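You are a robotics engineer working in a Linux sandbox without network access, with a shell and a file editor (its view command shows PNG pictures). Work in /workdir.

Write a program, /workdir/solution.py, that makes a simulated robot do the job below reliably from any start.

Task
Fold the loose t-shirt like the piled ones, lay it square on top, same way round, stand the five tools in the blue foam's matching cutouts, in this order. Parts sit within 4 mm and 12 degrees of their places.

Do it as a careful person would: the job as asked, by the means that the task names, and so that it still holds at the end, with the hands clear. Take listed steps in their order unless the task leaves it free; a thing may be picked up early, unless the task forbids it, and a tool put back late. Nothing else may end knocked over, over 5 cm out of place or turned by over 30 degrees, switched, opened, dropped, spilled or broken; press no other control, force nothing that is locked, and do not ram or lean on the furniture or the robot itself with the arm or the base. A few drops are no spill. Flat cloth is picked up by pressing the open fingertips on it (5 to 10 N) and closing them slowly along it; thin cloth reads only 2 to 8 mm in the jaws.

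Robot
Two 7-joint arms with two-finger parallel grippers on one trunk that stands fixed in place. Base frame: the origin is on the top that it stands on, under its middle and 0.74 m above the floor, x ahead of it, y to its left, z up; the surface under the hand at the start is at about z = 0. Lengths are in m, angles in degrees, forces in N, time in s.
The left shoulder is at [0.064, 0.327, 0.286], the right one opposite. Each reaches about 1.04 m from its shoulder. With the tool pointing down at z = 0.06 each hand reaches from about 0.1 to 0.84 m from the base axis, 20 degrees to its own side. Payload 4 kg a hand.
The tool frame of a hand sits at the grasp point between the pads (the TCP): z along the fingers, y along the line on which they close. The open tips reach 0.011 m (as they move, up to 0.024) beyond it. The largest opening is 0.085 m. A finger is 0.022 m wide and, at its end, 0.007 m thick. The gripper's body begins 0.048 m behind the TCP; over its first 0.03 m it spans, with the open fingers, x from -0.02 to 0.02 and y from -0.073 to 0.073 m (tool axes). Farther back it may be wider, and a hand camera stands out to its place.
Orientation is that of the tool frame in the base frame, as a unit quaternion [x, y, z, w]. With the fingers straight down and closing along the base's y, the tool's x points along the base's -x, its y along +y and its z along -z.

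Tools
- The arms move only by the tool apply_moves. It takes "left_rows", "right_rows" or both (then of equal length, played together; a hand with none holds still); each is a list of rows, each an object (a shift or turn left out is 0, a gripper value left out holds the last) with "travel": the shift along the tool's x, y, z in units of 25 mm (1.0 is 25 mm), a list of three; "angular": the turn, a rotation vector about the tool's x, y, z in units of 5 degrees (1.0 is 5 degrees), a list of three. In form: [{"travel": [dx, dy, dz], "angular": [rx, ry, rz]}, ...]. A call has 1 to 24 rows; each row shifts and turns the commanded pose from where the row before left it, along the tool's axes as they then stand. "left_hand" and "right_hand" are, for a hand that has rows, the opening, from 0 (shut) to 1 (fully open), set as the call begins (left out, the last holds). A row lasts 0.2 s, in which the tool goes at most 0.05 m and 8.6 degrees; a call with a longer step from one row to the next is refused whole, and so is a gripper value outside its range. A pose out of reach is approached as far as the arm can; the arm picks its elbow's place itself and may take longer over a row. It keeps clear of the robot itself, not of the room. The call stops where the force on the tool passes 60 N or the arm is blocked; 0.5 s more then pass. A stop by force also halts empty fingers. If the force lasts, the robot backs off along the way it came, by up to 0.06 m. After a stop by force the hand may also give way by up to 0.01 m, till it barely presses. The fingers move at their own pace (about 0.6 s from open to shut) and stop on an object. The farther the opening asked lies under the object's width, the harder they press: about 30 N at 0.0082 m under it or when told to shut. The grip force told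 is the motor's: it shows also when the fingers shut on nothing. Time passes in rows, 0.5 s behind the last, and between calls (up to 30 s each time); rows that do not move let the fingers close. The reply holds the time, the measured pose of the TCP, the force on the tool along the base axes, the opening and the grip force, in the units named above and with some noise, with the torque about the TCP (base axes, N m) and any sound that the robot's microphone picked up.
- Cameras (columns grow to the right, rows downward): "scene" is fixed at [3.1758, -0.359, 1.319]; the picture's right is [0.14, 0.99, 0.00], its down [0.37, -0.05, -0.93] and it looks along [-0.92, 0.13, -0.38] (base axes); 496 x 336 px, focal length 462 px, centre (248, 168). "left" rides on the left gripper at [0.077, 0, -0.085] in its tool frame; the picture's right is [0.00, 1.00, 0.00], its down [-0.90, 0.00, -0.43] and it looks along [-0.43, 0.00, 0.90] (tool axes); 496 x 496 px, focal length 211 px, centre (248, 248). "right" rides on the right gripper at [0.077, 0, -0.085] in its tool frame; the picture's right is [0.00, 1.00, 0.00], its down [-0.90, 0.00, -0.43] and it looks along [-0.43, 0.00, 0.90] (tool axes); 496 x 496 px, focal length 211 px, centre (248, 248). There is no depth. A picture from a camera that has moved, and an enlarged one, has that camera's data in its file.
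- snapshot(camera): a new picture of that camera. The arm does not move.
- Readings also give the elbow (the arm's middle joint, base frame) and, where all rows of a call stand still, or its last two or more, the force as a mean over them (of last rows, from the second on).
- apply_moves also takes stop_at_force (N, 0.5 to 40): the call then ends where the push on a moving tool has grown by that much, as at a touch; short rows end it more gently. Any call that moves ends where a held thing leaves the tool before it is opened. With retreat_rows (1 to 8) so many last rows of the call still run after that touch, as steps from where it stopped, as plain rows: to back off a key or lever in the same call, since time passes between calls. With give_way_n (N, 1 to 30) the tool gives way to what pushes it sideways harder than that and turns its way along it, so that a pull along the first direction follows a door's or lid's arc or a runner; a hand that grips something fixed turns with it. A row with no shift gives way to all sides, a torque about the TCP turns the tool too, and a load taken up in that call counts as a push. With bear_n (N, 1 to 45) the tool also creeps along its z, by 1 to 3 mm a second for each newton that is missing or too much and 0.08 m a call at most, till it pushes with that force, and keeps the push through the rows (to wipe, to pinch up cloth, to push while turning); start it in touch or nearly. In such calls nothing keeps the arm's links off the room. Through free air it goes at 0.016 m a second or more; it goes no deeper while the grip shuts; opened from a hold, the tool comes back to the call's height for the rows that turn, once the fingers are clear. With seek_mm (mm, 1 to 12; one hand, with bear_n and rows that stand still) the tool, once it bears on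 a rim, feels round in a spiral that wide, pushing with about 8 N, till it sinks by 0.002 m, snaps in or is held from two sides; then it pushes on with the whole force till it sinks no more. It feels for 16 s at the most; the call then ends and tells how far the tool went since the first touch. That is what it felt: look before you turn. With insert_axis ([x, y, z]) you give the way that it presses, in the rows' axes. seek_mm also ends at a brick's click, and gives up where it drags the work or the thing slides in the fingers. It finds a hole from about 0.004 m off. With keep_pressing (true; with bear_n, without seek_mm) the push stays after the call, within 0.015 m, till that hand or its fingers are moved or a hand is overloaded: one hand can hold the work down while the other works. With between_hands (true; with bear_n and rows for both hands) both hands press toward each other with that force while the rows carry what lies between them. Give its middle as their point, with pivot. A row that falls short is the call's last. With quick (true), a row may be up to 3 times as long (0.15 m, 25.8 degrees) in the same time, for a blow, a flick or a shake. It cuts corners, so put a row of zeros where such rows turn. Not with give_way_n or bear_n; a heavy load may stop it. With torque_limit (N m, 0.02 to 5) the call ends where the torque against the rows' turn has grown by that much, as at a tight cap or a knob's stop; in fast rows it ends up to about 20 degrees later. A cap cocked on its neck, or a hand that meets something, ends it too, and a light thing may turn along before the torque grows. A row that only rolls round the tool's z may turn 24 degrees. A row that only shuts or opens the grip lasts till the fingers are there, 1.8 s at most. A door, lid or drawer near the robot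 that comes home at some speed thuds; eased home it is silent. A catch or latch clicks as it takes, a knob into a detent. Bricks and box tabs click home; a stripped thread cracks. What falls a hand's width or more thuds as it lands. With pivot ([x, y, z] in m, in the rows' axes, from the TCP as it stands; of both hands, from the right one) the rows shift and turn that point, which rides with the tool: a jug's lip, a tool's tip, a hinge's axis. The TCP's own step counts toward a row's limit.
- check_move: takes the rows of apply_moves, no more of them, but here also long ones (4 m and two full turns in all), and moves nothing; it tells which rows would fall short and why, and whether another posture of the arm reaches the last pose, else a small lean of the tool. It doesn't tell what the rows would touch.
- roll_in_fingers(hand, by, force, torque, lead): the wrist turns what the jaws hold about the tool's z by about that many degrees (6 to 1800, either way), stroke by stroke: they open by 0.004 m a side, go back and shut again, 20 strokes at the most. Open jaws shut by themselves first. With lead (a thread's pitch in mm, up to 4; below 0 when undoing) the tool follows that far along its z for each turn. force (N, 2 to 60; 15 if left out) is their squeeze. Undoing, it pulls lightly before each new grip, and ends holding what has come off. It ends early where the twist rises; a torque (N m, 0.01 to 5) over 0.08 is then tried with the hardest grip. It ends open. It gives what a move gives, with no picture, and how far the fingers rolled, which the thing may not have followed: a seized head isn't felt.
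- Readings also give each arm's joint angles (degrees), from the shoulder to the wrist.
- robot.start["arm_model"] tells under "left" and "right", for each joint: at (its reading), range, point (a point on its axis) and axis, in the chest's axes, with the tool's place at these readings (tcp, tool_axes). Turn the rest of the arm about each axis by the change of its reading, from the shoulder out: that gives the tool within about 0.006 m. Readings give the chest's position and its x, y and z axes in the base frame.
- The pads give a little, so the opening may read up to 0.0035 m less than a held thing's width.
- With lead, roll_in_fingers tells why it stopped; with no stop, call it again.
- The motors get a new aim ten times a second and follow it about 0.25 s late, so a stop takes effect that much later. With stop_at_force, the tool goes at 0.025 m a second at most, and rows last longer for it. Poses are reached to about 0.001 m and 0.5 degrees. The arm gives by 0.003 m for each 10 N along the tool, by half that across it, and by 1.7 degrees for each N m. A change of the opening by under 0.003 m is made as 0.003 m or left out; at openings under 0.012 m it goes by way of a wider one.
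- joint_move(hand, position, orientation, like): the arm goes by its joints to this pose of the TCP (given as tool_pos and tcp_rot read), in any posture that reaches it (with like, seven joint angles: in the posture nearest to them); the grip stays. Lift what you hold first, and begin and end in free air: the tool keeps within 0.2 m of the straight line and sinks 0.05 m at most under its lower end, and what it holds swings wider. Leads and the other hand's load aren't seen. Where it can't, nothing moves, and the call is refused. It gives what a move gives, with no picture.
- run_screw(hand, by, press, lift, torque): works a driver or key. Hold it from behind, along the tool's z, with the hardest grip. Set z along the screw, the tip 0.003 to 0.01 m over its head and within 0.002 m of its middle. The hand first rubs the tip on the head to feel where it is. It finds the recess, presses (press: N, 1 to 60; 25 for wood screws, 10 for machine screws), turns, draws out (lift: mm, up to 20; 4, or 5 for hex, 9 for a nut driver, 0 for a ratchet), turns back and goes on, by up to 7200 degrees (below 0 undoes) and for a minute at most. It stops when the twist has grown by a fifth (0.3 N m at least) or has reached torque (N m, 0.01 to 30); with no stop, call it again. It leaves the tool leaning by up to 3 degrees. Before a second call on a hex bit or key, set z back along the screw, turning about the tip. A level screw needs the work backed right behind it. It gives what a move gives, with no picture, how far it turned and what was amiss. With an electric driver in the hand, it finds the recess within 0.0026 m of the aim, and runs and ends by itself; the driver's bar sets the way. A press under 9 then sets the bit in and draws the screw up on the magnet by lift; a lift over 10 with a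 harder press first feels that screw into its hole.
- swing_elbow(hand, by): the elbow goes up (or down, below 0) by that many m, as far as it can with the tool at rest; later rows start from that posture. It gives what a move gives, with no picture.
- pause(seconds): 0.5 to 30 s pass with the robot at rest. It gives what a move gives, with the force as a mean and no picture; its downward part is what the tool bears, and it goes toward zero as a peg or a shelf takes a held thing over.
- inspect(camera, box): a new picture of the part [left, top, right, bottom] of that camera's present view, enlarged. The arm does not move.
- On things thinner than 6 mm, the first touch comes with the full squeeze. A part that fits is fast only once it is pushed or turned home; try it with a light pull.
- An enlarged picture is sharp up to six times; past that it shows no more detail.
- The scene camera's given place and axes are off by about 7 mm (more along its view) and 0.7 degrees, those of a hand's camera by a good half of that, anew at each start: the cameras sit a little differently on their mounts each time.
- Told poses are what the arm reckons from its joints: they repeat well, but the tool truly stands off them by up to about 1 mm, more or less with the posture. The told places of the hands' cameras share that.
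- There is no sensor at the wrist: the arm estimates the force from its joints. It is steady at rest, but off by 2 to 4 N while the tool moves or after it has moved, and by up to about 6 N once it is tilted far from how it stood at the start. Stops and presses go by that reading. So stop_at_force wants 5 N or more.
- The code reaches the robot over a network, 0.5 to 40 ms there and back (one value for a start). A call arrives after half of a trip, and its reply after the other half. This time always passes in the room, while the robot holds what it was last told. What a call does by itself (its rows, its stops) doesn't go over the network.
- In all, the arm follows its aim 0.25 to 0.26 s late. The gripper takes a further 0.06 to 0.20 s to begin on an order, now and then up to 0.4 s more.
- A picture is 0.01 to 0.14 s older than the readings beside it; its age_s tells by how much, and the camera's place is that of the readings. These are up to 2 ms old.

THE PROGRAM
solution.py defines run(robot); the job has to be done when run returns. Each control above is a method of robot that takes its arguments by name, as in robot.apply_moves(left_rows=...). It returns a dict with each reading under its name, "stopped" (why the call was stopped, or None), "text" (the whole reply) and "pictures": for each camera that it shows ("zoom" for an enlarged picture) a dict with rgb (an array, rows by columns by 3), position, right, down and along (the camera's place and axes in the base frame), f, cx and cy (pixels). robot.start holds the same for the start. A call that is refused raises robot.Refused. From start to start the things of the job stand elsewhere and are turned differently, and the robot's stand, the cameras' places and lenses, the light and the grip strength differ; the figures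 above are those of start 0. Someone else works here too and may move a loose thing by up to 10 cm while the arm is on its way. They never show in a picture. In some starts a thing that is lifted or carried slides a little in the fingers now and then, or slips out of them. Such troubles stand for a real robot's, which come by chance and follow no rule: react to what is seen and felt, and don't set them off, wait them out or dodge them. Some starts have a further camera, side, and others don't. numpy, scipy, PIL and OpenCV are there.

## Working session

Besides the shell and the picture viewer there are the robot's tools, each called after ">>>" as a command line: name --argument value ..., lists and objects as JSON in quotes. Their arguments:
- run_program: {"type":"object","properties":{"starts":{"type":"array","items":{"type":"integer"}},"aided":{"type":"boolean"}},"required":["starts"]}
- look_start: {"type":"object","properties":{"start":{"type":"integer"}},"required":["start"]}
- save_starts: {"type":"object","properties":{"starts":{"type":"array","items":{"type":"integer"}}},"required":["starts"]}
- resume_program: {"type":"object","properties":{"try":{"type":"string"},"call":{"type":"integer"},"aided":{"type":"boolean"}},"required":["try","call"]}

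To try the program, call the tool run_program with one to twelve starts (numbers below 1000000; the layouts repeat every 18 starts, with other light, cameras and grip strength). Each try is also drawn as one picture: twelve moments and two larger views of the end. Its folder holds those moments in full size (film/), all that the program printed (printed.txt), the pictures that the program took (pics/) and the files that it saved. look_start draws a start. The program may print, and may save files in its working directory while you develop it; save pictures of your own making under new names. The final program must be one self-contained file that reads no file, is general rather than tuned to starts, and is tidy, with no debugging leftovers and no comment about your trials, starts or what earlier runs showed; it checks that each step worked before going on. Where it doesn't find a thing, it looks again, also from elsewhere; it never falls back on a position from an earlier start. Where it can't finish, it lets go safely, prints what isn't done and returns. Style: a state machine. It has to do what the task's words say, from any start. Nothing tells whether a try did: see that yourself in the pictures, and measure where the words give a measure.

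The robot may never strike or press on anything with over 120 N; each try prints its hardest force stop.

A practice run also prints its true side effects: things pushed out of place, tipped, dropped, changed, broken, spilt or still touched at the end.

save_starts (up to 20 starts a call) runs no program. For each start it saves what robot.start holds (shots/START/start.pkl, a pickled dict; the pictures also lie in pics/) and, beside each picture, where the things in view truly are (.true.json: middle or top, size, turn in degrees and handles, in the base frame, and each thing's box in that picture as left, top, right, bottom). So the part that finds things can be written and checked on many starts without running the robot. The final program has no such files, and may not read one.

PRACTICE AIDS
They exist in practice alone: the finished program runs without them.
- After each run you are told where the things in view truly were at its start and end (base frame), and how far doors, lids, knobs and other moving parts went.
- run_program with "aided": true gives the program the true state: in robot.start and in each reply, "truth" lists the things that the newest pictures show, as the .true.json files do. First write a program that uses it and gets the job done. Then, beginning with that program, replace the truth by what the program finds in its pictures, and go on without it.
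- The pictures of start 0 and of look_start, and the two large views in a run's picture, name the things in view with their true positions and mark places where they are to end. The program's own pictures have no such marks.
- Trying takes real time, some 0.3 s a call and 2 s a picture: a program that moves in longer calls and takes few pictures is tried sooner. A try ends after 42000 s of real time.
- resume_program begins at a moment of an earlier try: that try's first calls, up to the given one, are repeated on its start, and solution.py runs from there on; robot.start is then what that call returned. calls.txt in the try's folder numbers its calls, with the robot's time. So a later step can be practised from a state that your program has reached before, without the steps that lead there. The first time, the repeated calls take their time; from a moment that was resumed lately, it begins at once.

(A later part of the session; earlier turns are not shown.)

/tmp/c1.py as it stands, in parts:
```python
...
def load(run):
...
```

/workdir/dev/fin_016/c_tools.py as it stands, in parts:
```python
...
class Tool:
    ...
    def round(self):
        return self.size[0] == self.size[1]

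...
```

```bash
cd /workdir; cat fin/i_fold.py fin/j_job.py; cat dev/x2.py; cat dev/wrap.py; cat dev/mk2.py
```

```text
# ----------------------------------------------------------------------------------- folding

SHIRT_LENGTH = 0.654        # from the hem to the collar's tips, less what the fold takes
HEM_GRIP_WIDTH, SHOULDER_GRIP_WIDTH = 0.429, 0.37
HALF_FOLD_LENGTH = 0.364
SIDE_LINE = 0.138           # from the shirt's middle to the line by which it is hung for the side folds
FOLD_GRIP, FOLD_STRETCH = 0.028, 0.012
FOLD_LEAN = 30              # the right hand has to lean this much over the pile, so it takes the fold leaning
LOST_GAP, WEAK_SQUEEZE = 0.0012, 12

# Ways of the fingertips in the drapes. SPREAD: (x, z, share of the sag that a bunched corner is given).
SPREAD_UP = [(0.38, 0.49, 0.7), (0.275, 0.705, 1)]
SPREAD_DOWN = [(0.285, 0.675, 1), (0.485, 0.55, 1), (0.605, 0.37, 1), (0.5, 0.25, 1), (0.6, 0.13, 0.7), (0.54, 0.05, 0)]
HALVE_UP = [(0.31, 0.4), (0.235, 0.635)]
HALVE_DOWN = [(0.255, 0.59), (0.465, 0.485), (0.605, 0.285), (0.42, 0.125)]
PILE_OUT = [(-0.1, 0.555), (0.163, 0.32)]       # (across the pile, z)
PILE_BACK = [(0.05, 0.28), (-0.05, 0.19), (-0.115, 0.054)]


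def pair(middle, across, width, z, facings, step=LONG_STEP):
    """Poses of both hands on a level line; the left one lies toward the heading across."""
    return {hand: Pose(at_height(middle + SIDE[hand] * width / 2 * heading(across), z), facing, step=step)
            for hand, facing in zip(HANDS, facings)}


def leaning(poses, tilt, yaw):
    """The poses, with the right hand tilted against the heading yaw, and across it as its reach calls for."""
    tip = poses['right'].tip + 0.011 * np.sin(np.radians(tilt)) * Z
    extra = block(range(-30, 31), range(-35, 36), (0,))
    leans = (extra + tilt * X) @ turn(Z * (yaw + 180)).T
    toll = 20 * arm_angles('right', tip, leans)[3] + np.linalg.norm(extra * (2, 1, 0), axis=1)
    return {**poses, 'right': replace(poses['right'], tip=tip, lean=leans[np.argmin(toll)])}


class Folding:
    """The three drapes that fold the shirt."""

    def __init__(self, scene):
        self.scene, self.rig = scene, scene.rig
        self.holds = False
        self.hem_depth = 0.09       # how far under the collar's tips the hem of the halved shirt lies

    def pinch(self, places, facings, opening, force, tilt=0):
        """Takes up the cloth at a place for each hand; gives the middle between the grips, and their distance."""
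        def poses(z, step):
            return leaning({hand: Pose(at_height(places[hand], z), facing, step=step)
                            for hand, facing in zip(HANDS, facings)}, tilt, facings[0])

        goals = poses(0.16, LONG_STEP)
        for hand in sorted(HANDS, key=lambda h: -apart(goals[h].tip, self.rig.tip(OTHER[h]))):
            self.rig.travel(hand, goals[hand])
        low = 0.008 + fingertip_reach(opening) - TCP_TO_TIP
        self.rig.move(poses(0.06, LONG_STEP), poses(low, 0.025), fingers=opening)
        if any(self.scene.shirt.has_moved(self.rig.view(hand), places[hand]) for hand in HANDS):
            raise Setback('the shirt has moved')
        self.rig.stay(HANDS, rows=5, bear_n=force)
        self.rig.stay(HANDS, fingers=0, bear_n=force)
        for _ in range(3):
            weak = [hand for hand in HANDS if self.rig.squeeze(hand) < WEAK_SQUEEZE]
            if weak:
                self.rig.stay(weak, fingers=0.0125)
                self.rig.stay(weak, fingers=0)
        self.holds = True
        self.check_hold()
        tips = [self.rig.tip(hand) for hand in HANDS]
        return at_height(np.mean(tips, axis=0), 0), apart(*tips)

    def check_hold(self):
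        if min(self.rig.gap(hand) for hand in HANDS) < LOST_GAP:
            raise Setback('the shirt is not in both hands')

    def drape(self, *legs, settle=0):
        self.rig.move(*legs, settle=settle)
        self.check_hold()

    def let_go(self, opening=0.04):
        self.rig.stay(HANDS, fingers=opening)
        self.holds = False
        self.rig.move({hand: Pose(self.rig.tip(hand) + 0.12 * Z) for hand in HANDS})

    def put_down(self):
        """Lowers whatever of the shirt is held onto the table."""
        tips = {hand: self.rig.tip(hand) for hand in HANDS}
        middle, height = np.mean(list(tips.values()), axis=0), min(tip[2] for tip in tips.values())
        if height > 0.1:
            shift = vec(0.45, 0.05) - middle if height > 0.2 else 0 * Z
            with suppress(Setback):
                self.rig.move({hand: Pose(at_height(tip + shift, 0.06), step=0.035) for hand, tip in tips.items()})
        self.let_go()

    def spread(self):
        """Hangs the shirt by its hem and lays its shoulders down flat, with the rest in pleats behind them."""
        shirt = self.scene.look_at_shirt(vec(0.44, 0.26))
        corners, yaw = shirt.hem_corners()
        if not 0.3 < apart(*corners.values()) < 0.48 or abs(yaw) > 35:
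            raise Setback('the hem is not in view')
        sag = {hand: 0.055 * (shirt.roughness(corners[hand]) > 0.19) for hand in HANDS}
        places = {hand: corners[hand] - turn(Z * yaw) @ vec(0.02, 0.012 * SIDE[hand]) for hand in HANDS}
        middle, width = self.pinch(places, (yaw, yaw), 0.042, 7)

        def legs(way, step):
            return [{hand: Pose(vec(x, 0.01 + SIDE[hand] * HEM_GRIP_WIDTH / 2, z - share * sag[hand]), 0, step=step)
                     for hand in HANDS} for x, z, share in way]

        self.drape(pair(middle, yaw + 90, width + 0.015, 0.06, (yaw, yaw)))
        self.drape(pair(vec(0.48, 0.11), 90, 0.41, 0.28, (0, 0)), *legs(SPREAD_UP, LONG_STEP), settle=2)
        self.drape(*legs(SPREAD_DOWN, 0.04))
        self.let_go(WIDE_OPEN)

    def halve(self):
        """Hangs the shirt by its shoulders, lays its lower half down and the upper half back over it."""
        collar, yaw = self.scene.look_at_shirt(vec(0.4, 0.0)).collar(0.006)
        depth = neckline(SHOULDER_GRIP_WIDTH / 2) + 0.02
        places = {hand: collar + turn(Z * yaw) @ vec(depth, SIDE[hand] * SHOULDER_GRIP_WIDTH / 2) for hand in HANDS}
        middle, width = self.pinch(places, (yaw - 180, yaw + 180), 0.042, 7)
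        facings, y = (-180, 180), -0.015
        self.drape(pair(middle + 0.02 * X, yaw + 90, width, 0.15, facings),
                   *(pair(vec(x, y), 90, width, z, facings) for x, z in HALVE_UP), settle=2)
        self.drape(*(pair(vec(x, y), 90, width, z, facings, 0.042) for x, z in HALVE_DOWN))
        lower = Cloth([self.rig.view(hand) for hand in HANDS], vec(0.35, y), 0.003)
        left, right = (lower.span(vec(0, y + side * SIDE_LINE), X)[0] for side in (1, -1))
        skew = np.clip(np.degrees((right - left) / (2 * SIDE_LINE)), -3.5, 3.5)
        tips = (left + right) / 2 - (2 * HALF_FOLD_LENGTH - SHIRT_LENGTH)
        end = np.clip(tips + depth - 0.007, 0.255, 0.33)
        self.drape(pair(vec(end, y), 90 + skew, width, 0.012, facings, 0.04))
        self.let_go()
        collar, yaw, _ = self.look_at_half()
        self.hem_depth = (vec(right, y - SIDE_LINE) - collar) @ heading(yaw)

    def look_at_half(self):
        """The halved shirt's collar, the heading from there to its stripe, and its length."""
        shirt = self.scene.look_at_shirt(vec(0.4, -0.015))
        collar, stripes = shirt.collar(0.012)[0], shirt.stripes()
        if not stripes:
            raise Setback('the halved shirt does not lie flat')
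        yaw = (angle_of(stripes[0].centre - collar) + wrap(stripes[0].yaw + 90, 180)) / 2
        return collar, yaw, shirt.span(collar, heading(yaw))[1]

    def lay_on_pile(self):
        """Hangs the halved shirt by a line beside its middle and drapes it on the pile, sides underneath."""
        collar, yaw, length = self.look_at_half()
        line = collar - SIDE_LINE * heading(yaw + 90)
        shoulder, fold = self.scene.shirt.span(line, heading(yaw))
        near, far = max(shoulder + 0.018, self.hem_depth + 0.014), fold - FOLD_GRIP
        places = {'left': line + near * heading(yaw), 'right': line + far * heading(yaw)}
        pile = self.scene.pile
        middle, width = self.pinch(places, (yaw, yaw + 175), 0.06, 10, FOLD_LEAN)
        target = pile.centre + ((near + far - length) / 2 + 0.004) * heading(pile.yaw)

        def line_at(place, turned, z, step=0.045):
            poses = pair(place, turned + 180, width + FOLD_STRETCH, z, (turned, turned + 175), step)
            return leaning(poses, FOLD_LEAN, turned)

        def over_pile(across, z):
            return line_at(target + across * heading(pile.yaw + 90), pile.yaw, z, 0.04)

        self.drape(line_at(middle, yaw, 0.1), line_at(middle + 0.04 * Y, -45, 0.27),
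                   line_at(vec(0.36, 0.04), pile.yaw, 0.45), line_at(vec(0.3, 0.17), pile.yaw, 0.59))
        self.drape(over_pile(-0.13, 0.59), settle=2)
        for way in (PILE_OUT, PILE_BACK):
            self.drape(*(over_pile(across, z) for across, z in way))
        self.scene.shirt, self.scene.pile_top = None, 0.09
        self.let_go(0.034)
        self.rig.move({'right': Pose(vec(0.42, 0.1, 0.25), 60)}, {'right': ASIDE['right']})

    def check(self):
        """Whether the folded shirt lies square on the pile, by its outline and its stripe."""
        pile = self.scene.pile
        packet = Cloth([self.scene.look('left', pile.centre, 0.34, 0)], pile.centre, 0.055)
        beyond = (abs(pile.local(packet.outline)).max(axis=0) - (FOLDED_LENGTH / 2, FOLDED_WIDTH / 2)).max()
        stripes = packet.stripes()
        if beyond > 0.025 or not stripes or abs(pile.local(stripes[0].centre) - (STRIPE_ON_PILE, 0)).max() > 0.025:
            raise Setback('the shirt does not lie square on the pile')


# ----------------------------------------------------------------------------- state machine

class Job:
    """Each state is a method that begins by looking and raises Setback if it did not work; then it is tried again."""

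    # state: (tries, next state, next state once the tries are used up, what is then left undone)
    STATES = {
        'calibrate': (3, 'survey', 'retire', 'the whole job'),
        'survey': (2, 'park_tools', 'retire', 'the whole job'),
        'park_tools': (8, 'clear_foam', 'stand_tools', 'folding the shirt'),
        'clear_foam': (3, 'spread', 'return_foam', 'folding the shirt'),
        'spread': (4, 'halve', 'return_foam', 'folding the shirt'),
        'halve': (3, 'fetch_pile', 'return_foam', 'folding the shirt'),
        'fetch_pile': (3, 'lay_on_pile', 'return_pile', 'laying the shirt on the pile'),
        'lay_on_pile': (3, 'check_fold', 'return_pile', 'laying the shirt on the pile'),
        'check_fold': (1, 'return_pile', 'return_pile', 'laying the shirt square'),
        'return_pile': (3, 'return_foam', 'return_foam', 'putting the pile back'),
        'return_foam': (3, 'stand_tools', 'stand_tools', 'putting the foam back'),
        'stand_tools': (10, 'retire', 'retire', 'standing all tools in the foam'),
        'retire': (2, None, None, 'drawing the hands back'),
    }

    def __init__(self, robot):
        self.rig = Rig(robot)
        self.scene = Scene(self.rig)
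        self.tools, self.folding = ToolWork(self.scene), Folding(self.scene)
        self.foam_home = self.pile_home = None
        self.queue = list(TOOLS)

    def run(self):
        state, failures, undone = 'calibrate', 0, []
        while state:
            tries, after_success, after_failure, task = self.STATES[state]
            try:
                getattr(self, state)()
                state, failures = after_success, 0
            except Setback as setback:
                print(f'{state}: {setback}')
                self.let_go()
                failures += 1
                if failures == tries:
                    undone.append(task)
                    state, failures = after_failure, 0
        print('Not done: ' + '; '.join(undone) if undone else 'Done.')

    def let_go(self):
        """Puts down what the hands hold, and lifts them clear."""
        with suppress(Setback):
            if self.tools.grasp:
                self.tools.put_aside()
            if self.folding.holds:
                self.folding.put_down()
        for hand in HANDS:
            with suppress(Setback):
                if self.rig.tip(hand)[2] < SAFE_HEIGHT - 0.015:
                    self.rig.stay([hand], fingers=self.rig.gap(hand) + 0.008)
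                    self.rig.rise([hand])

    def calibrate(self):
        for hand in HANDS:
            self.rig.travel(hand, ASIDE[hand])
            self.rig.view(hand)
        for hand in HANDS:
            self.scene.calibrate(hand)

    def survey(self):
        self.scene.look_at_foam('right')
        self.scene.survey_tools()
        self.scene.look_at_pile()
        self.scene.look_at_shirt(vec(0.44, 0.26))

    def park_tools(self):
        def order(tool):
            sighting = self.scene.sightings.get(tool.name)
            return (0, sighting.centre[1]) if sighting and sighting.centre[1] < 0.15 else (1, -TOOLS.index(tool))

        for tool in sorted(TOOLS, key=order):
            if not self.tools.is_parked(tool):
                self.tools.park(tool)

    def clear_foam(self):
        self.foam_home = self.foam_home or self.scene.look_at_foam('right').outline
        self.tools.drag_foam(replace(self.foam_home, centre=vec(0.115, -0.115), yaw=90))

    def spread(self):
        self.folding.spread()

    def halve(self):
        self.folding.halve()

    def fetch_pile(self):
        """Slides the pile beside the shirt, turned so that both hands reach along its side."""
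        self.pile_home = self.pile_home or replace(self.scene.look_at_pile())
        edge = min(self.scene.shirt.outline[:, 1].max(), 0.28)
        goal = replace(self.pile_home, centre=vec(0.425, max(0.475, edge + 0.21)), yaw=-87)
        slide_pile(self.scene, goal, (0.013, 0.013, 4.5), (-0.08, 0.67, edge, 1.05))

    def lay_on_pile(self):
        self.folding.lay_on_pile()

    def check_fold(self):
        self.folding.check()

    def return_pile(self):
        if self.pile_home:
            slide_pile(self.scene, self.pile_home, (0.014, 0.014, 6), (-0.1, 0.67, 0.1, 1.05))

    def return_foam(self):
        if self.foam_home:
            self.tools.drag_foam(self.foam_home)

    def stand_tools(self):
        """A tool that gives trouble goes to the end of the queue. At last all are looked at once more."""
        for tool in list(self.queue):
            self.queue.append(self.queue.pop(0))
            if not self.tools.is_seated(tool):
                self.tools.insert(tool)
        for tool in TOOLS:
            self.tools.check_seat(tool)

    def retire(self):
        for hand in HANDS:
            self.rig.withdraw(hand)


def run(robot):
    Job(robot).run()
def shirt_log(tag): log('   T', tag, {k: v for k, v in D['truth'].get('crew t-shirt', {}).items() if k not in ('box', 'name')})
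CHORD, ARC = [(-0.115, 0.054)], [(0.05, 0.28), (-0.05, 0.19), (-0.115, 0.054)]
def variant(key):
    global FOLD_GRIP, FOLD_STRETCH, FOLD_LEAN, PILE_OUT, PILE_BACK
    FOLD_LEAN, PILE_BACK, FOLD_STRETCH, FOLD_GRIP = {0:(30,CHORD,.012,.028),1:(30,ARC,.012,.028),3:(30,ARC,.012,.028),4:(30,ARC,.004,.028),7:(0,ARC,.012,.018),9:(20,ARC,.012,.024),
        13:(30,CHORD,.02,.028),14:(20,CHORD,.012,.024),43:(30,ARC,.02,.022),187:(30,ARC,.012,.038),5:(0,CHORD,.012,.018)}.get(key,(30,ARC,.012,.028))
    if key == 3: PILE_OUT = [(-0.1, 0.555), (0.2, 0.28)]; PILE_BACK = [(0.05, 0.26), (-0.05, 0.18), (-0.115, 0.054)]
    log('VAR', FOLD_LEAN, PILE_OUT, PILE_BACK, FOLD_STRETCH, FOLD_GRIP)
def _draped(s, r, *a):
    D['k'] += 1; shirt_log(f"{D['state']} {D['k']}")
    c = np.mean([s.rig.tip(h) for h in HANDS], axis=0)
    if D['state'] == 'lay_on_pile' and c[1] > .2: watch(s.rig, f"w{D['k']:02d}", (c[0], c[1], c[2] * .6), .3 + c[2] / 2)
spy(Folding, 'drape', _draped)
def oblique(job, tag='o'):
    p = job.scene.pile; rig = job.rig
    watch(rig, 'w' + tag, at_height(p.centre, .05), .3)
    for k, (hand, tip, f) in enumerate((('left', p.centre + .12 * heading(p.yaw + 90) + .14 * Z, p.yaw + 90), ('left', p.centre + .2 * heading(p.yaw) + .14 * Z, p.yaw))):
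        with suppress(Setback):
            rig.travel(hand, Pose(tip, handy(hand, tip, f, 360))); rig.view(hand); log('   oblique', f"v{D['n']:03d}")
    shirt_log('packet'); log('   slabs', D.get('slabs'))
AFTER['check_fold'] = lambda job: None if 'check_fold' in SKIP else oblique(job)
AFTER['retire'] = lambda job: (watch(job.rig, 'wend', (.25, .74, .05), .3), shirt_log('end'))


# ===== development wrapper
import json as _json, pickle as _pickle, time as _time, traceback as _tb
np.set_printoptions(precision=4, suppress=True, linewidth=200)
_T0 = _time.time(); D = {'n': 0, 'truth': {}, 'state': '', 'k': 0}
def log(*a): print(*a, file=open('log.txt', 'a'), flush=True)
_call = Rig.call
def _logged_call(self, control, **a):
    D['n'] += 1
    r = _call(self, control, **a)
    D['fresh'] = r.get('truth') or []
    folded = sorted([t for t in D['fresh'] if t['name'].startswith('folded')], key=lambda t: -t['centre'][2])
    if folded: D['slabs'] = folded
    for t in D['fresh']:
        o = D['truth'].get(t['name']); g = D['job'].tools.grasp
        if o and 'shirt' not in t['name'] and apart(o['centre'], t['centre']) > .008 and not (g and g.sighting.tool.name in t['name']): log('   MOVED', t['name'], o['centre'], t['centre'], t.get('tilt'))
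        D['truth'][t['name']] = t
    if control not in ('snapshot', 'inspect'):
        hs = [h for h in HANDS if h + '_rows' in a or a.get('hand') == h]
        log(f"[{D['n']}] {control[:5]} t={r['t']} real={_time.time()-_T0:.0f}", {k: v for k, v in a.items() if k in ('bear_n', 'stop_at_force')} or '',
            *[f"| {h[0]} {self.tip(h)} f{self.pose(h).facing:.0f} g{self.gap(h)*1000:.1f} F{r[h+'_contact_force']} gf{self.squeeze(h)} q{np.round(r[h+'_joint angles']).astype(int)}" for h in hs], r['stopped'] or '')
        if 'short' in r['text'] or 'thud' in r['text']: log('   TEXT', [l for l in r['text'].split('\n') if 'short' in l or 'thud' in l])
    elif a['camera'] in HANDS:
        p = r['pictures'].get('zoom') or r['pictures'][a['camera']]; h = a['camera']; D['last'] = (p, h)
        name = f"v{D['n']:03d}{h[0]}"
        _json.dump({'truth': D['fresh'], 'pos': self.frame(h)[0].tolist(), 'rot': self.frame(h)[1].tolist(), 'gap': self.gap(h), 'mount': self.mount[h].tolist(), 'tint': np.array(self.tint.get(h, Z)).tolist(), 'state': D['state'], 'cam': {k: np.array(v).tolist() for k, v in p.items() if k != 'rgb'}}, open(name + '.json', 'w'))
        cv2.imwrite(name + '.png', np.asarray(p['rgb'])[..., ::-1])
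    return r
Rig.call = _logged_call
def watch(rig, name, c=(.4, .25, .15), r=.6):
    p = rig.robot.start['pictures']['scene']
    if not 1 < p['position'][0] < 4: return
    d = np.array(c) - p['position']; z = d @ p['along']; u = (p['cx'] + p['f'] * (d @ p['right']) / z, p['cy'] + p['f'] * (d @ p['down']) / z)
    k = p['f'] * r / np.linalg.norm(d); H, W = p['rgb'].shape[:2]
    q = rig.call('inspect', camera='scene', box=[int(v) for v in (max(0, u[0]-k), max(0, u[1]-k*.68), min(W, u[0]+k), min(H, u[1]+k*.68))])['pictures']['zoom']
    cv2.imwrite(name + '.png', np.asarray(q['rgb'])[..., ::-1])
def spy(cls, name, after):
    f = getattr(cls, name)
    def g(self, *a, **k):
        r = f(self, *a, **k)
        try: after(self, r, *a)
        except Exception: log('spy failed', name, _tb.format_exc())
        return r
    setattr(cls, name, g)
def _true(name): return ([t for t in D['fresh'] if name in t['name']] or [None])[0]
def _spot(self, r, tool, view, place, radius):
    t = _true(tool.name)
    if r or radius < .1: log('   spot', tool.name, f"v{D['n']:03d}", r and (r.centre, 'q', round(r.quality, 2), 'stands' if r.stands else r.axes[2]), t and ('err', r and ((r.centre - t['centre']) * 1000).round(1), r and round(wrap(r.footprint.yaw - t['yaw'], 180), 1), 'tilt', t.get('tilt')))
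spy(Scene, 'spot', _spot)
spy(Scene, 'calibrate', lambda s, r, h: log('   mount', h, s.rig.mount[h]))
spy(Scene, 'look_at_foam', lambda s, r, h: log('   foam', r.outline.centre, round(r.outline.yaw, 1), {n: c.centre[:2] for n, c in r.cutouts.items()}, _true('foam') and (_true('foam')['centre'], _true('foam')['yaw'])))
spy(Scene, 'look_at_pile', lambda s, r: log('   pile', f"v{D['n']:03d}", r.centre, round(r.yaw, 1), round(r.length, 3), round(r.width, 3), [(t['centre'], t['yaw']) for t in D.get('slabs', [])]))
spy(Scene, 'look_at_shirt', lambda s, r, p: log('   SHIRT', f"v{D['n']:03d}", {k: v for k, v in D['truth'].get('crew t-shirt', {}).items() if k not in ('box', 'name')}))
_make_push = make_push
def make_push(rig, p):
    r = _make_push(rig, p); log('   PUSH', np.round([p.place.real, p.place.imag, p.yaw, p.course, p.bend, p.length], 3), 'expected', r[0], round(r[1], 1)); return r
spy(Foam, 'has_moved', lambda s, r, v: log('   foam moved?', f"v{D['n']:03d}", r))
spy(Cloth, 'has_moved', lambda s, r, v, p: log('   shirt moved?', f"v{D['n']:03d}", r))
spy(ToolWork, 'feel_down', lambda s, r, *a: log('   touch', round(r, 4)))
spy(Cloth, 'collar', lambda s, r: log('   collar', r))
spy(Folding, 'look_at_half', lambda s, r: log('   half', r, 'hem', s.hem_depth))
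def _state(name):
    f = getattr(Job, name)
    def g(self):
        D['state'] = name; log('STATE', name, 'call', D['n'])
        if name in SKIP: return
        try: f(self)
        except Setback as e: log('SETBACK', name, e); raise
        finally:
            if name in AFTER: AFTER[name](self)
    setattr(Job, name, g)
SKIP, AFTER = set(), {}
for _n in Job.STATES: _state(_n)
def variant(key): pass
def run(robot):
    key = KEYS.get(tuple(np.round(robot.start['left_tool_pos'], 3))); log('START', key); variant(key)
    job = Job(robot); D['job'] = job
    try: job.run()
    except Exception: log(_tb.format_exc()); print('CRASH', _tb.format_exc()[-200:])
import sys,pickle,glob,numpy as np
src=''.join(open(f).read() for f in sorted(glob.glob('/workdir/fin/?_*.py')))
if len(sys.argv)>1:
    K={}
    for f in glob.glob('/workdir/shots/*/start.pkl'):
        d=pickle.load(open(f,'rb')); K[tuple(float(x) for x in np.round(d['left_tool_pos'],3))]=int(f.split('/')[-2])
    src+=''.join(open('/workdir/dev/'+f).read()+'\n' for f in sys.argv[1:])+'KEYS='+repr(K)+'\n'
open('/workdir/solution.py','w').write(src); compile(src,'s','exec')
```

```bash
cd /workdir; cat /tmp/pk.py /tmp/ob.py /tmp/pt.py /tmp/L.py /tmp/ed.py; python3 /tmp/pt.py 016; ls runs | tail -30
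```

```text
from L import *
import re
def packet(run,cell=.0008):
    L=open(f'/workdir/runs/{run.replace("_","_start")}/log.txt').read().split('\n')
    i=[k for k,l in enumerate(L) if l.startswith('STATE check_fold')]
    if not i: return None
    n0=int(L[i[0]].split()[-1])
    fs=sorted(f for f in glob.glob(f'/workdir/runs/{run.replace("_","_start")}/v???l.png') if int(f[-8:-5])>n0)
    v=V(fs[0][:-4])
    t=sorted([t for t in v.truth if t['name'].startswith('folded')],key=lambda t:-t['centre'][2])
    pl=[l for l in L[:i[0]] if l.startswith('   pile')][-1]
    m=re.match(r'\s+pile v\d+ \[([^\]]*)\] (\S+)',pl); c=np.array(m[1].split(),float); yaw=float(m[2])
    plan=S.Plan([v],S.around(c,.24),.055,cell); im=u8(plan.rgb)
    R=S.turn(S.Z*yaw)
    for e,col in ((0,(0,255,0)),(.015,(0,255,255))):
        pts=np.array([c+R@S.vec(a*(.186+e),b*(.143+e)) for a,b in ((1,1),(1,-1),(-1,-1),(-1,1))])
        cv2.polylines(im,[((pts-plan.origin)[:,1::-1]/cell).astype(np.int32)],True,col,1)
    pts=np.array([c+R@S.vec(a*.2,0) for a in (1,-1)]); cv2.polylines(im,[((pts-plan.origin)[:,1::-1]/cell).astype(np.int32)],False,(0,255,0),1)
    return lab(im,run)
if __name__=='__main__':
    show([p for p in map(packet,sys.argv[2:]) if p is not None],int(sys.argv[1]))
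from L import *
import os,re
ims=[]
for run in sys.argv[1:]:
    d=f'/workdir/runs/{run.replace("_","_start")}/'; L=open(d+'log.txt').read().split('\n')
    for l in L:
        if l.startswith('   oblique'): ims.append(lab(cv2.resize(u8(V(P(run,int(l.split()[1][1:]))).rgb)[:400],(496,400)),run))
    for w in ('wo','wend'):
        ims.append(cv2.resize(cv2.imread(d+w+'.png')[...,::-1],(496,400)) if os.path.exists(d+w+'.png') else np.zeros((400,496,3),np.uint8))
show(ims,4)
from L import *
import re
for d in sorted(glob.glob(f'/workdir/runs/{sys.argv[1]}_start*')):
    L=open(d+'/log.txt').read().split('\n'); T=[l for l in L if l.startswith('   T packet')]
    if not T or not any(l.startswith('STATE check_fold') for l in L): continue
    t=eval(T[0][T[0].index('{'):]); s=[l for l in L if l.startswith('   slabs')][0]; s=eval(s[9:])[0]
    p=S.Patch(np.array(s['centre']),S.wrap(s['yaw']-90+87,180)-87,.372,.286)
    e=[l for l in L if l.startswith('   T end')]; e=e and eval(e[0][e[0].index('{'):])
    print(d[-6:],'top',t['top_z'],e and e['top_z'],'mid',(p.local(np.array(t['centre']))*1000).round(),'neck',(p.local(np.array(t['neck']))*1000).round(),'corners',[(*(p.local(np.array(c))*1000).round().astype(int).tolist(),int(c[2]*1000)) for c in t['corners']])
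import sys,json,cv2,numpy as np,glob,importlib.util,types
sys.path.insert(0,'/workdir/dev')
from vis import W,tile,lab
S=types.ModuleType('S'); sys.modules['S']=S
exec(compile(''.join(open(f).read() for f in sorted(glob.glob('/workdir/fin/?_*.py'))),'fin','exec'),S.__dict__)
np.set_printoptions(precision=4,suppress=True,linewidth=200)
def J(p): return json.load(open(p+'.json'))
def V(p,mount=None,tint=None):
    j=J(p); cam={k:np.array(v) for k,v in j['cam'].items()}; cam['rgb']=cv2.imread(p+'.png')[...,::-1]
    v=S.View(cam,np.array(j['pos']),np.array(j['rot']),j['gap'],np.array(j['mount'] if mount is None else mount),np.array(j['tint'] if tint is None else tint)); v.truth=j['truth']; v.name=p.split('runs/')[-1].replace('_start','_'); v.state=j['state']
    return v
def P(run,n): return glob.glob(f'/workdir/runs/{run.replace("_","_start")}/v{n:03d}?.png')[0][:-4]
def show(ims,n,out='a'): W('/workdir/v/'+out+'.png',tile(ims,n))
def u8(a): return np.clip(a,0,255).astype(np.uint8).copy()

def sub(f,a,b):
    p=f if f[0]=='/' else '/workdir/fin/'+f; s=open(p).read(); assert s.count(a)==1,(f,s.count(a),a); open(p,'w').write(s.replace(a,b))
def between(f,a,b,new):
    p=f if f[0]=='/' else '/workdir/fin/'+f; s=open(p).read(); assert s.count(a)==1,(f,s.count(a),a); i=s.index(a); j=s.index(b,i+1) if b else len(s); open(p,'w').write(s[:i]+new+s[j:])
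start0 top 0.09 0.09 mid [23.  5.] neck [-159.   -3.] corners [(-154, -133, 60), (182, -127, 55), (178, 123, 80), (-141, 149, 43)]
tart13 top 0.094 0.093 mid [21.  6.] neck [-162.    6.] corners [(-145, -139, 48), (182, -122, 69), (152, 148, 40), (-158, 134, 54)]
tart14 top 0.085 0.084 mid [19.  6.] neck [-164.    8.] corners [(-158, -135, 51), (174, -130, 67), (174, 119, 59), (-149, 150, 54)]
art187 top 0.093 0.093 mid [18. -7.] neck [-154.    5.] corners [(-130, -148, 41), (167, -132, 73), (141, 139, 48), (-137, 155, 47)]
start3 top 0.091 0.091 mid [28. -6.] neck [-154.   16.] corners [(-143, -138, 54), (153, -142, 39), (193, 130, 75), (-137, 150, 45)]
start4 top 0.105 0.104 mid [ 12. -10.] neck [-163.   -6.] corners [(-133, -156, 29), (164, -139, 49), (116, 144, 78), (-152, 147, 46)]
tart43 top 0.092 0.093 mid [18. -7.] neck [-159.    8.] corners [(-151, -127, 70), (147, -161, 38), (182, 127, 60), (-149, 145, 61)]
start5 top 0.089 0.089 mid [23.  7.] neck [-152.    4.] corners [(-142, -140, 64), (178, -132, 61), (150, 164, 45), (-140, 146, 53)]
start7 top 0.09 0.089 mid [20. -8.] neck [-147.    8.] corners [(-132, -145, 43), (149, -154, 27), (171, 129, 71), (-143, 149, 49)]
start9 top 0.104 0.103 mid [20. -6.] neck [-157.   -2.] corners [(-125, -153, 45), (176, -119, 70), (150, 144, 80), (-142, 145, 41)]
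013_start7
013_start9
014_start0
014_start1
014_start2
014_start3
015_start0
015_start1
015_start13
015_start14
015_start187
015_start2
015_start3
015_start4
015_start43
015_start5
015_start7
015_start9
016_start0
016_start1
016_start13
016_start14
016_start187
016_start2
016_start3
016_start4
016_start43
016_start5
016_start7
016_start9
```

```bash
cd /workdir; python3 /tmp/ob.py 016_start0 016_start13 016_start14; ls runs/016_start0 | head -50; ls runs/016_start0/film
```

```text
calls.txt
film
film.png
log.txt
pics
printed.txt
solution.py
v003l.json
v003l.png
v006r.json
v006r.png
v009l.json
v009l.png
v011l.json
v011l.png
v012l.json
v012l.png
v013l.json
v013l.png
v015l.json
v015l.png
v016l.json
v016l.png
v018l.json
v018l.png
v019l.json
v019l.png
v021l.json
v021l.png
v022l.json
v022l.png
v024l.json
v024l.png
v025l.json
v025l.png
v030r.json
v030r.png
v031r.json
v031r.png
v032r.json
v032r.png
v034r.json
v034r.png
v035r.json
v035r.png
v037r.json
v037r.png
v038r.json
v038r.png
v041r.json
00_0s.png
01_43s.png
02_71s.png
03_110s.png
04_140s.png
05_195s.png
06_245s.png
07_354s.png
08_440s.png
09_610s.png
10_717s.png
11_816s.pngTraceback (most recent call last):
  File "/tmp/ob.py", line 5, in <module>
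    d=f'/workdir/runs/{run.replace("_","_start")}/'; L=open(d+'log.txt').read().split('\n')
                                                       ~~~~^^^^^^^^^^^^^
FileNotFoundError: [Errno 2] No such file or directory: '/workdir/runs/016_startstart0/log.txt'
```

```bash
cd /workdir; python3 /tmp/ob.py 016_0 016_13 016_14; cp v/a.png v/b.png; python3 /tmp/pk.py 3 016_0 016_13 016_14 016_5 016_43 016_187
```

```text
(no output)
```

View /workdir/v/b.png

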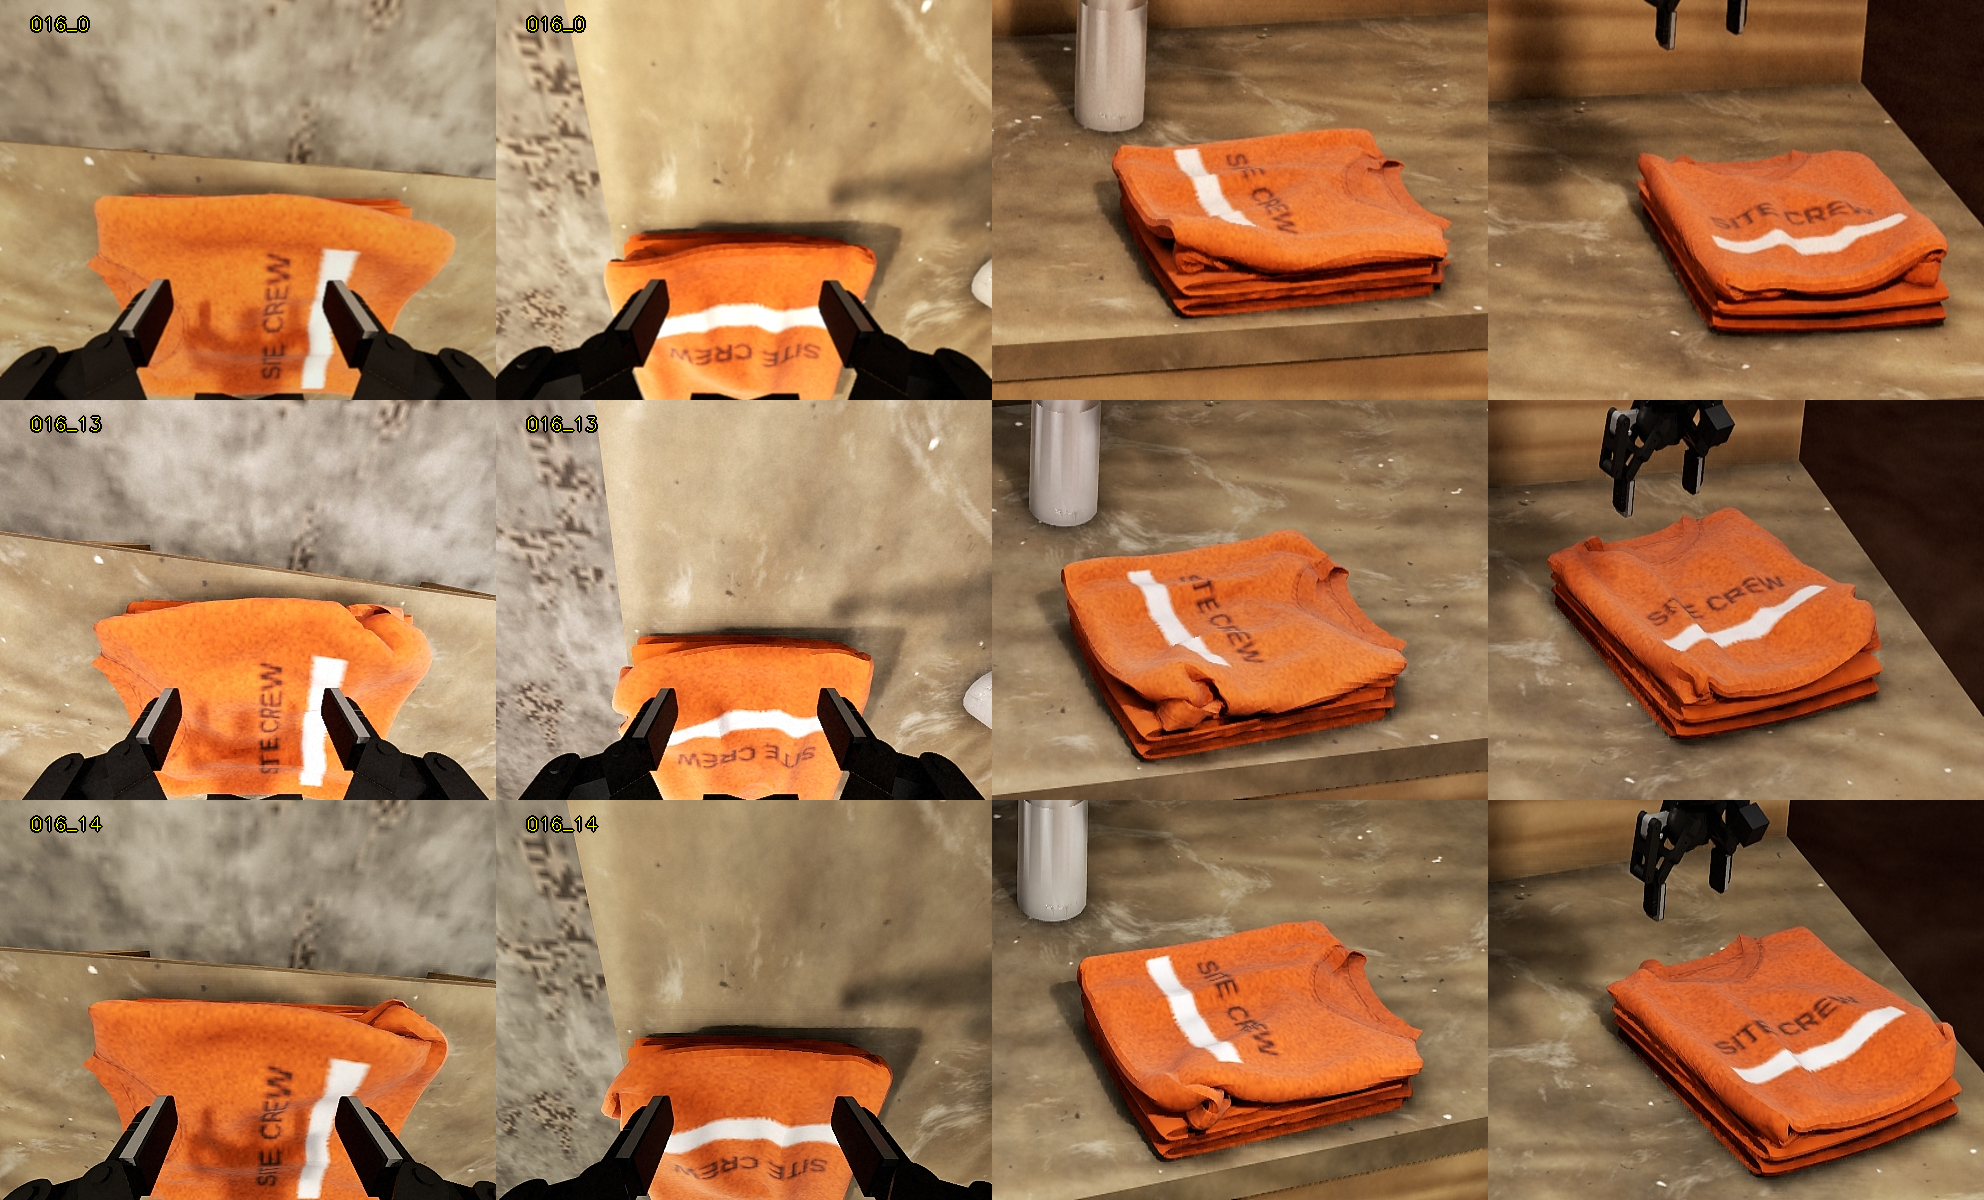

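View /workdir/v/a.png

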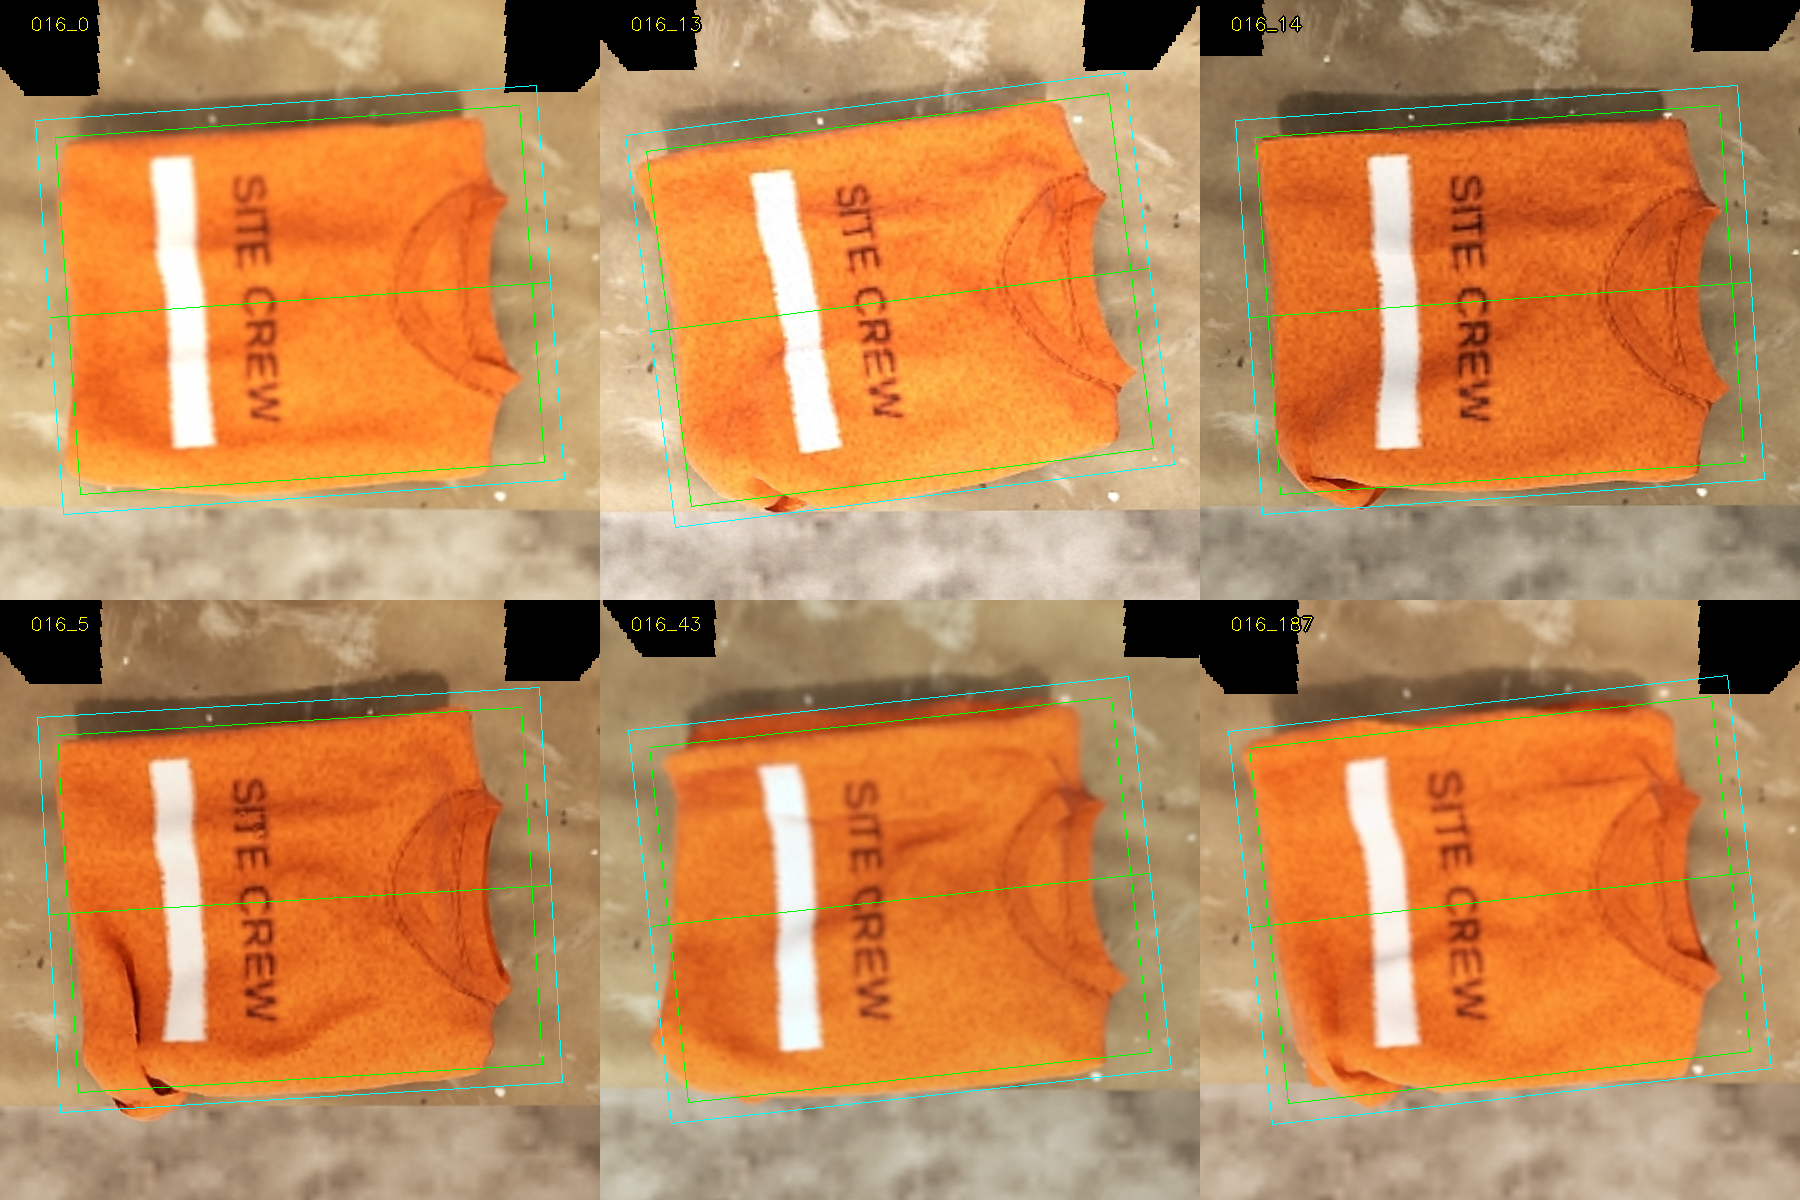

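```bash
cd /workdir; python3 - <<'E'
import json,glob,collections
c=collections.Counter(); tl=collections.Counter()
for d in sorted(glob.glob('shots/*')):
    T={}
    for f in glob.glob(d+'/**/*.true.json',recursive=True):
        j=json.load(open(f)); j=j if isinstance(j,list) else j.get('things',j)
        for t in j: T[t['name']]=t
    for n,t in T.items():
        if 'foam' in n: c[(n,tuple(t.get('size')))]+=1
        if 'shirt' not in n and 'foam' not in n: tl[(n,round(t.get('tilt',0) or 0,-1), 'L' if t['centre'][1]>.15 else 'R')]+=1
print(c); print(sorted(tl.items()))
E
grep -h "   foam \[" runs/016_start0/log.txt | head -3; for d in runs/016_*; do echo $d $(grep -c "MOVED" $d/log.txt) $(grep "^STATE" $d/log.txt | awk '{printf "%s:%s ", $2, $4}'); done
```

```text
Counter({('tool foam', (0.19, 0.144, 0.022)): 38})
[(('earplug jar', 0, 'R'), 38), (('lockout padlock', 0, 'L'), 38), (('penlight', 0, 'L'), 37), (('pocket level', 0, 'R'), 38), (('pocket tape', 0, 'R'), 38)]
   foam [ 0.3105 -0.1094  0.    ] 89.5 {'tape': array([ 0.2792, -0.0642]), 'level': array([ 0.3557, -0.0747]), 'jar': array([ 0.2762, -0.1637]), 'padlock': array([ 0.3548, -0.1695]), 'penlight': array([ 0.3185, -0.1214])} ([0.31, -0.105, 0.011], 90.0)
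   foam [ 0.3038 -0.1028  0.    ] -90.0 {'tape': array([ 0.272 , -0.0574]), 'level': array([ 0.3496, -0.0676]), 'jar': array([ 0.2696, -0.1586]), 'padlock': array([ 0.3494, -0.1636]), 'penlight': array([ 0.3123, -0.115 ])} ([0.31, -0.105, 0.011], 90.0)
   foam [ 0.3085 -0.1051  0.    ] -90.0 {'tape': array([ 0.2767, -0.0603]), 'level': array([ 0.3533, -0.0699]), 'jar': array([ 0.2747, -0.1599]), 'padlock': array([ 0.3533, -0.1649]), 'penlight': array([ 0.3166, -0.1169])} ([0.31, -0.105, 0.011], 90.0)
runs/016_start0 2 calibrate:0 survey:45 park_tools:66 clear_foam:140 spread:161 halve:180 fetch_pile:210 lay_on_pile:237 check_fold:259 return_pile:266 return_foam:281 stand_tools:299 stand_tools:358 retire:526
runs/016_start1 14 calibrate:0 survey:45 park_tools:66 park_tools:74 clear_foam:152 spread:174 halve:191 halve:219 halve:223 return_foam:227 stand_tools:245 stand_tools:331 stand_tools:397 stand_tools:412 stand_tools:520 stand_tools:528 stand_tools:643 stand_tools:711 stand_tools:751 stand_tools:760 retire:866
runs/016_start13 2 calibrate:0 survey:45 park_tools:66 park_tools:120 clear_foam:154 spread:175 halve:195 fetch_pile:223 lay_on_pile:250 check_fold:272 return_pile:279 return_foam:294 stand_tools:312 stand_tools:328 retire:486
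runs/016_start14 2 calibrate:0 survey:45 park_tools:69 clear_foam:141 spread:163 halve:182 fetch_pile:216 lay_on_pile:243 check_fold:267 return_pile:274 return_foam:289 stand_tools:307 retire:471
runs/016_start187 3 calibrate:0 survey:45 park_tools:66 park_tools:89 clear_foam:152 spread:173 halve:196 fetch_pile:230 lay_on_pile:258 check_fold:280 return_pile:287 return_foam:296 stand_tools:314 stand_tools:495 stand_tools:556 stand_tools:617 stand_tools:678 stand_tools:739 stand_tools:800 retire:849
runs/016_start2 2 calibrate:0 survey:45 park_tools:69 clear_foam:143 spread:165 spread:178 spread:191 spread:204 return_foam:217 stand_tools:235 stand_tools:275 retire:403
runs/016_start3 2 calibrate:0 survey:45 park_tools:69 clear_foam:141 spread:163 halve:180 fetch_pile:210 lay_on_pile:237 check_fold:259 return_pile:266 return_foam:281 stand_tools:299 retire:444
runs/016_start4 2 calibrate:0 survey:45 park_tools:69 clear_foam:142 spread:164 halve:181 fetch_pile:216 lay_on_pile:250 check_fold:272 return_pile:279 return_foam:288 stand_tools:306 retire:451
runs/016_start43 4 calibrate:0 survey:45 park_tools:66 park_tools:75 clear_foam:152 spread:173 halve:190 fetch_pile:224 lay_on_pile:252 check_fold:276 return_pile:283 return_foam:292 stand_tools:310 retire:456
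runs/016_start5 2 calibrate:0 survey:45 park_tools:69 clear_foam:156 spread:178 halve:197 fetch_pile:229 lay_on_pile:263 check_fold:282 return_pile:288 return_foam:297 stand_tools:315 retire:487
runs/016_start7 2 calibrate:0 survey:45 park_tools:66 clear_foam:138 spread:159 halve:176 fetch_pile:210 lay_on_pile:238 check_fold:260 return_pile:267 return_foam:276 stand_tools:294 retire:445
runs/016_start9 3 calibrate:0 survey:45 park_tools:66 park_tools:101 clear_foam:160 spread:182 halve:199 fetch_pile:229 lay_on_pile:256 check_fold:278 return_pile:285 return_foam:300 stand_tools:318 retire:471
```

```bash
cd /workdir; for s in 0 13 5 9 43 187 14; do echo == $s; grep -E "MOVED|SETBACK|spot.*\[.*\] *\(" runs/016_start$s/log.txt | grep -v "'stands'" | cut -c1-210; done
```

```text
== 0
   MOVED tool foam [0.308, -0.106, 0.011] [0.115, -0.116, 0.012] 0
   MOVED tool foam [0.115, -0.116, 0.011] [0.308, -0.104, 0.011] 0
SETBACK stand_tools the level does not go into its cutout
== 13
SETBACK park_tools stopped in row 18 (left hand): the held thing left the tool; the commanded pose is now the measured one
   MOVED tool foam [0.311, -0.105, 0.011] [0.116, -0.116, 0.012] 0
   MOVED tool foam [0.116, -0.117, 0.011] [0.31, -0.103, 0.011] 0
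SETBACK stand_tools stopped in row 7 (right hand): the held thing left the tool; the commanded pose is now the measured one
== 5
   MOVED tool foam [0.31, -0.105, 0.011] [0.116, -0.115, 0.012] 0
   MOVED tool foam [0.114, -0.114, 0.011] [0.31, -0.104, 0.011] 0
== 9
   MOVED pocket level [0.556, -0.048, 0.017] [0.511, -0.074, 0.017] 0
SETBACK park_tools the level has not stayed where it was put
   MOVED tool foam [0.311, -0.105, 0.011] [0.115, -0.115, 0.011] 0
   MOVED tool foam [0.116, -0.115, 0.011] [0.311, -0.106, 0.011] 0
== 43
   MOVED pocket tape [0.445, -0.213, 0.017] [0.401, -0.237, 0.017] 0
   MOVED pocket tape [0.401, -0.237, 0.017] [0.377, -0.251, 0.017] 0
SETBACK park_tools the tape is not in the fingers
   MOVED tool foam [0.311, -0.105, 0.011] [0.115, -0.113, 0.011] 0
   MOVED tool foam [0.114, -0.113, 0.011] [0.311, -0.106, 0.011] 0
== 187
   MOVED pocket level [0.538, -0.21, 0.017] [0.536, -0.13, 0.017] 0
SETBACK park_tools the level is not in the fingers
   MOVED tool foam [0.31, -0.105, 0.011] [0.115, -0.115, 0.011] 0
   MOVED tool foam [0.115, -0.115, 0.011] [0.31, -0.105, 0.011] 0
SETBACK stand_tools the padlock does not go into its cutout
SETBACK stand_tools the padlock does not go into its cutout
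SETBACK stand_tools the padlock does not go into its cutout
SETBACK stand_tools the padlock does not go into its cutout
SETBACK stand_tools the padlock does not go into its cutout
SETBACK stand_tools the padlock does not go into its cutout
== 14
   MOVED tool foam [0.311, -0.105, 0.011] [0.115, -0.115, 0.011] 0
   MOVED tool foam [0.116, -0.115, 0.011] [0.312, -0.106, 0.011] 0
```

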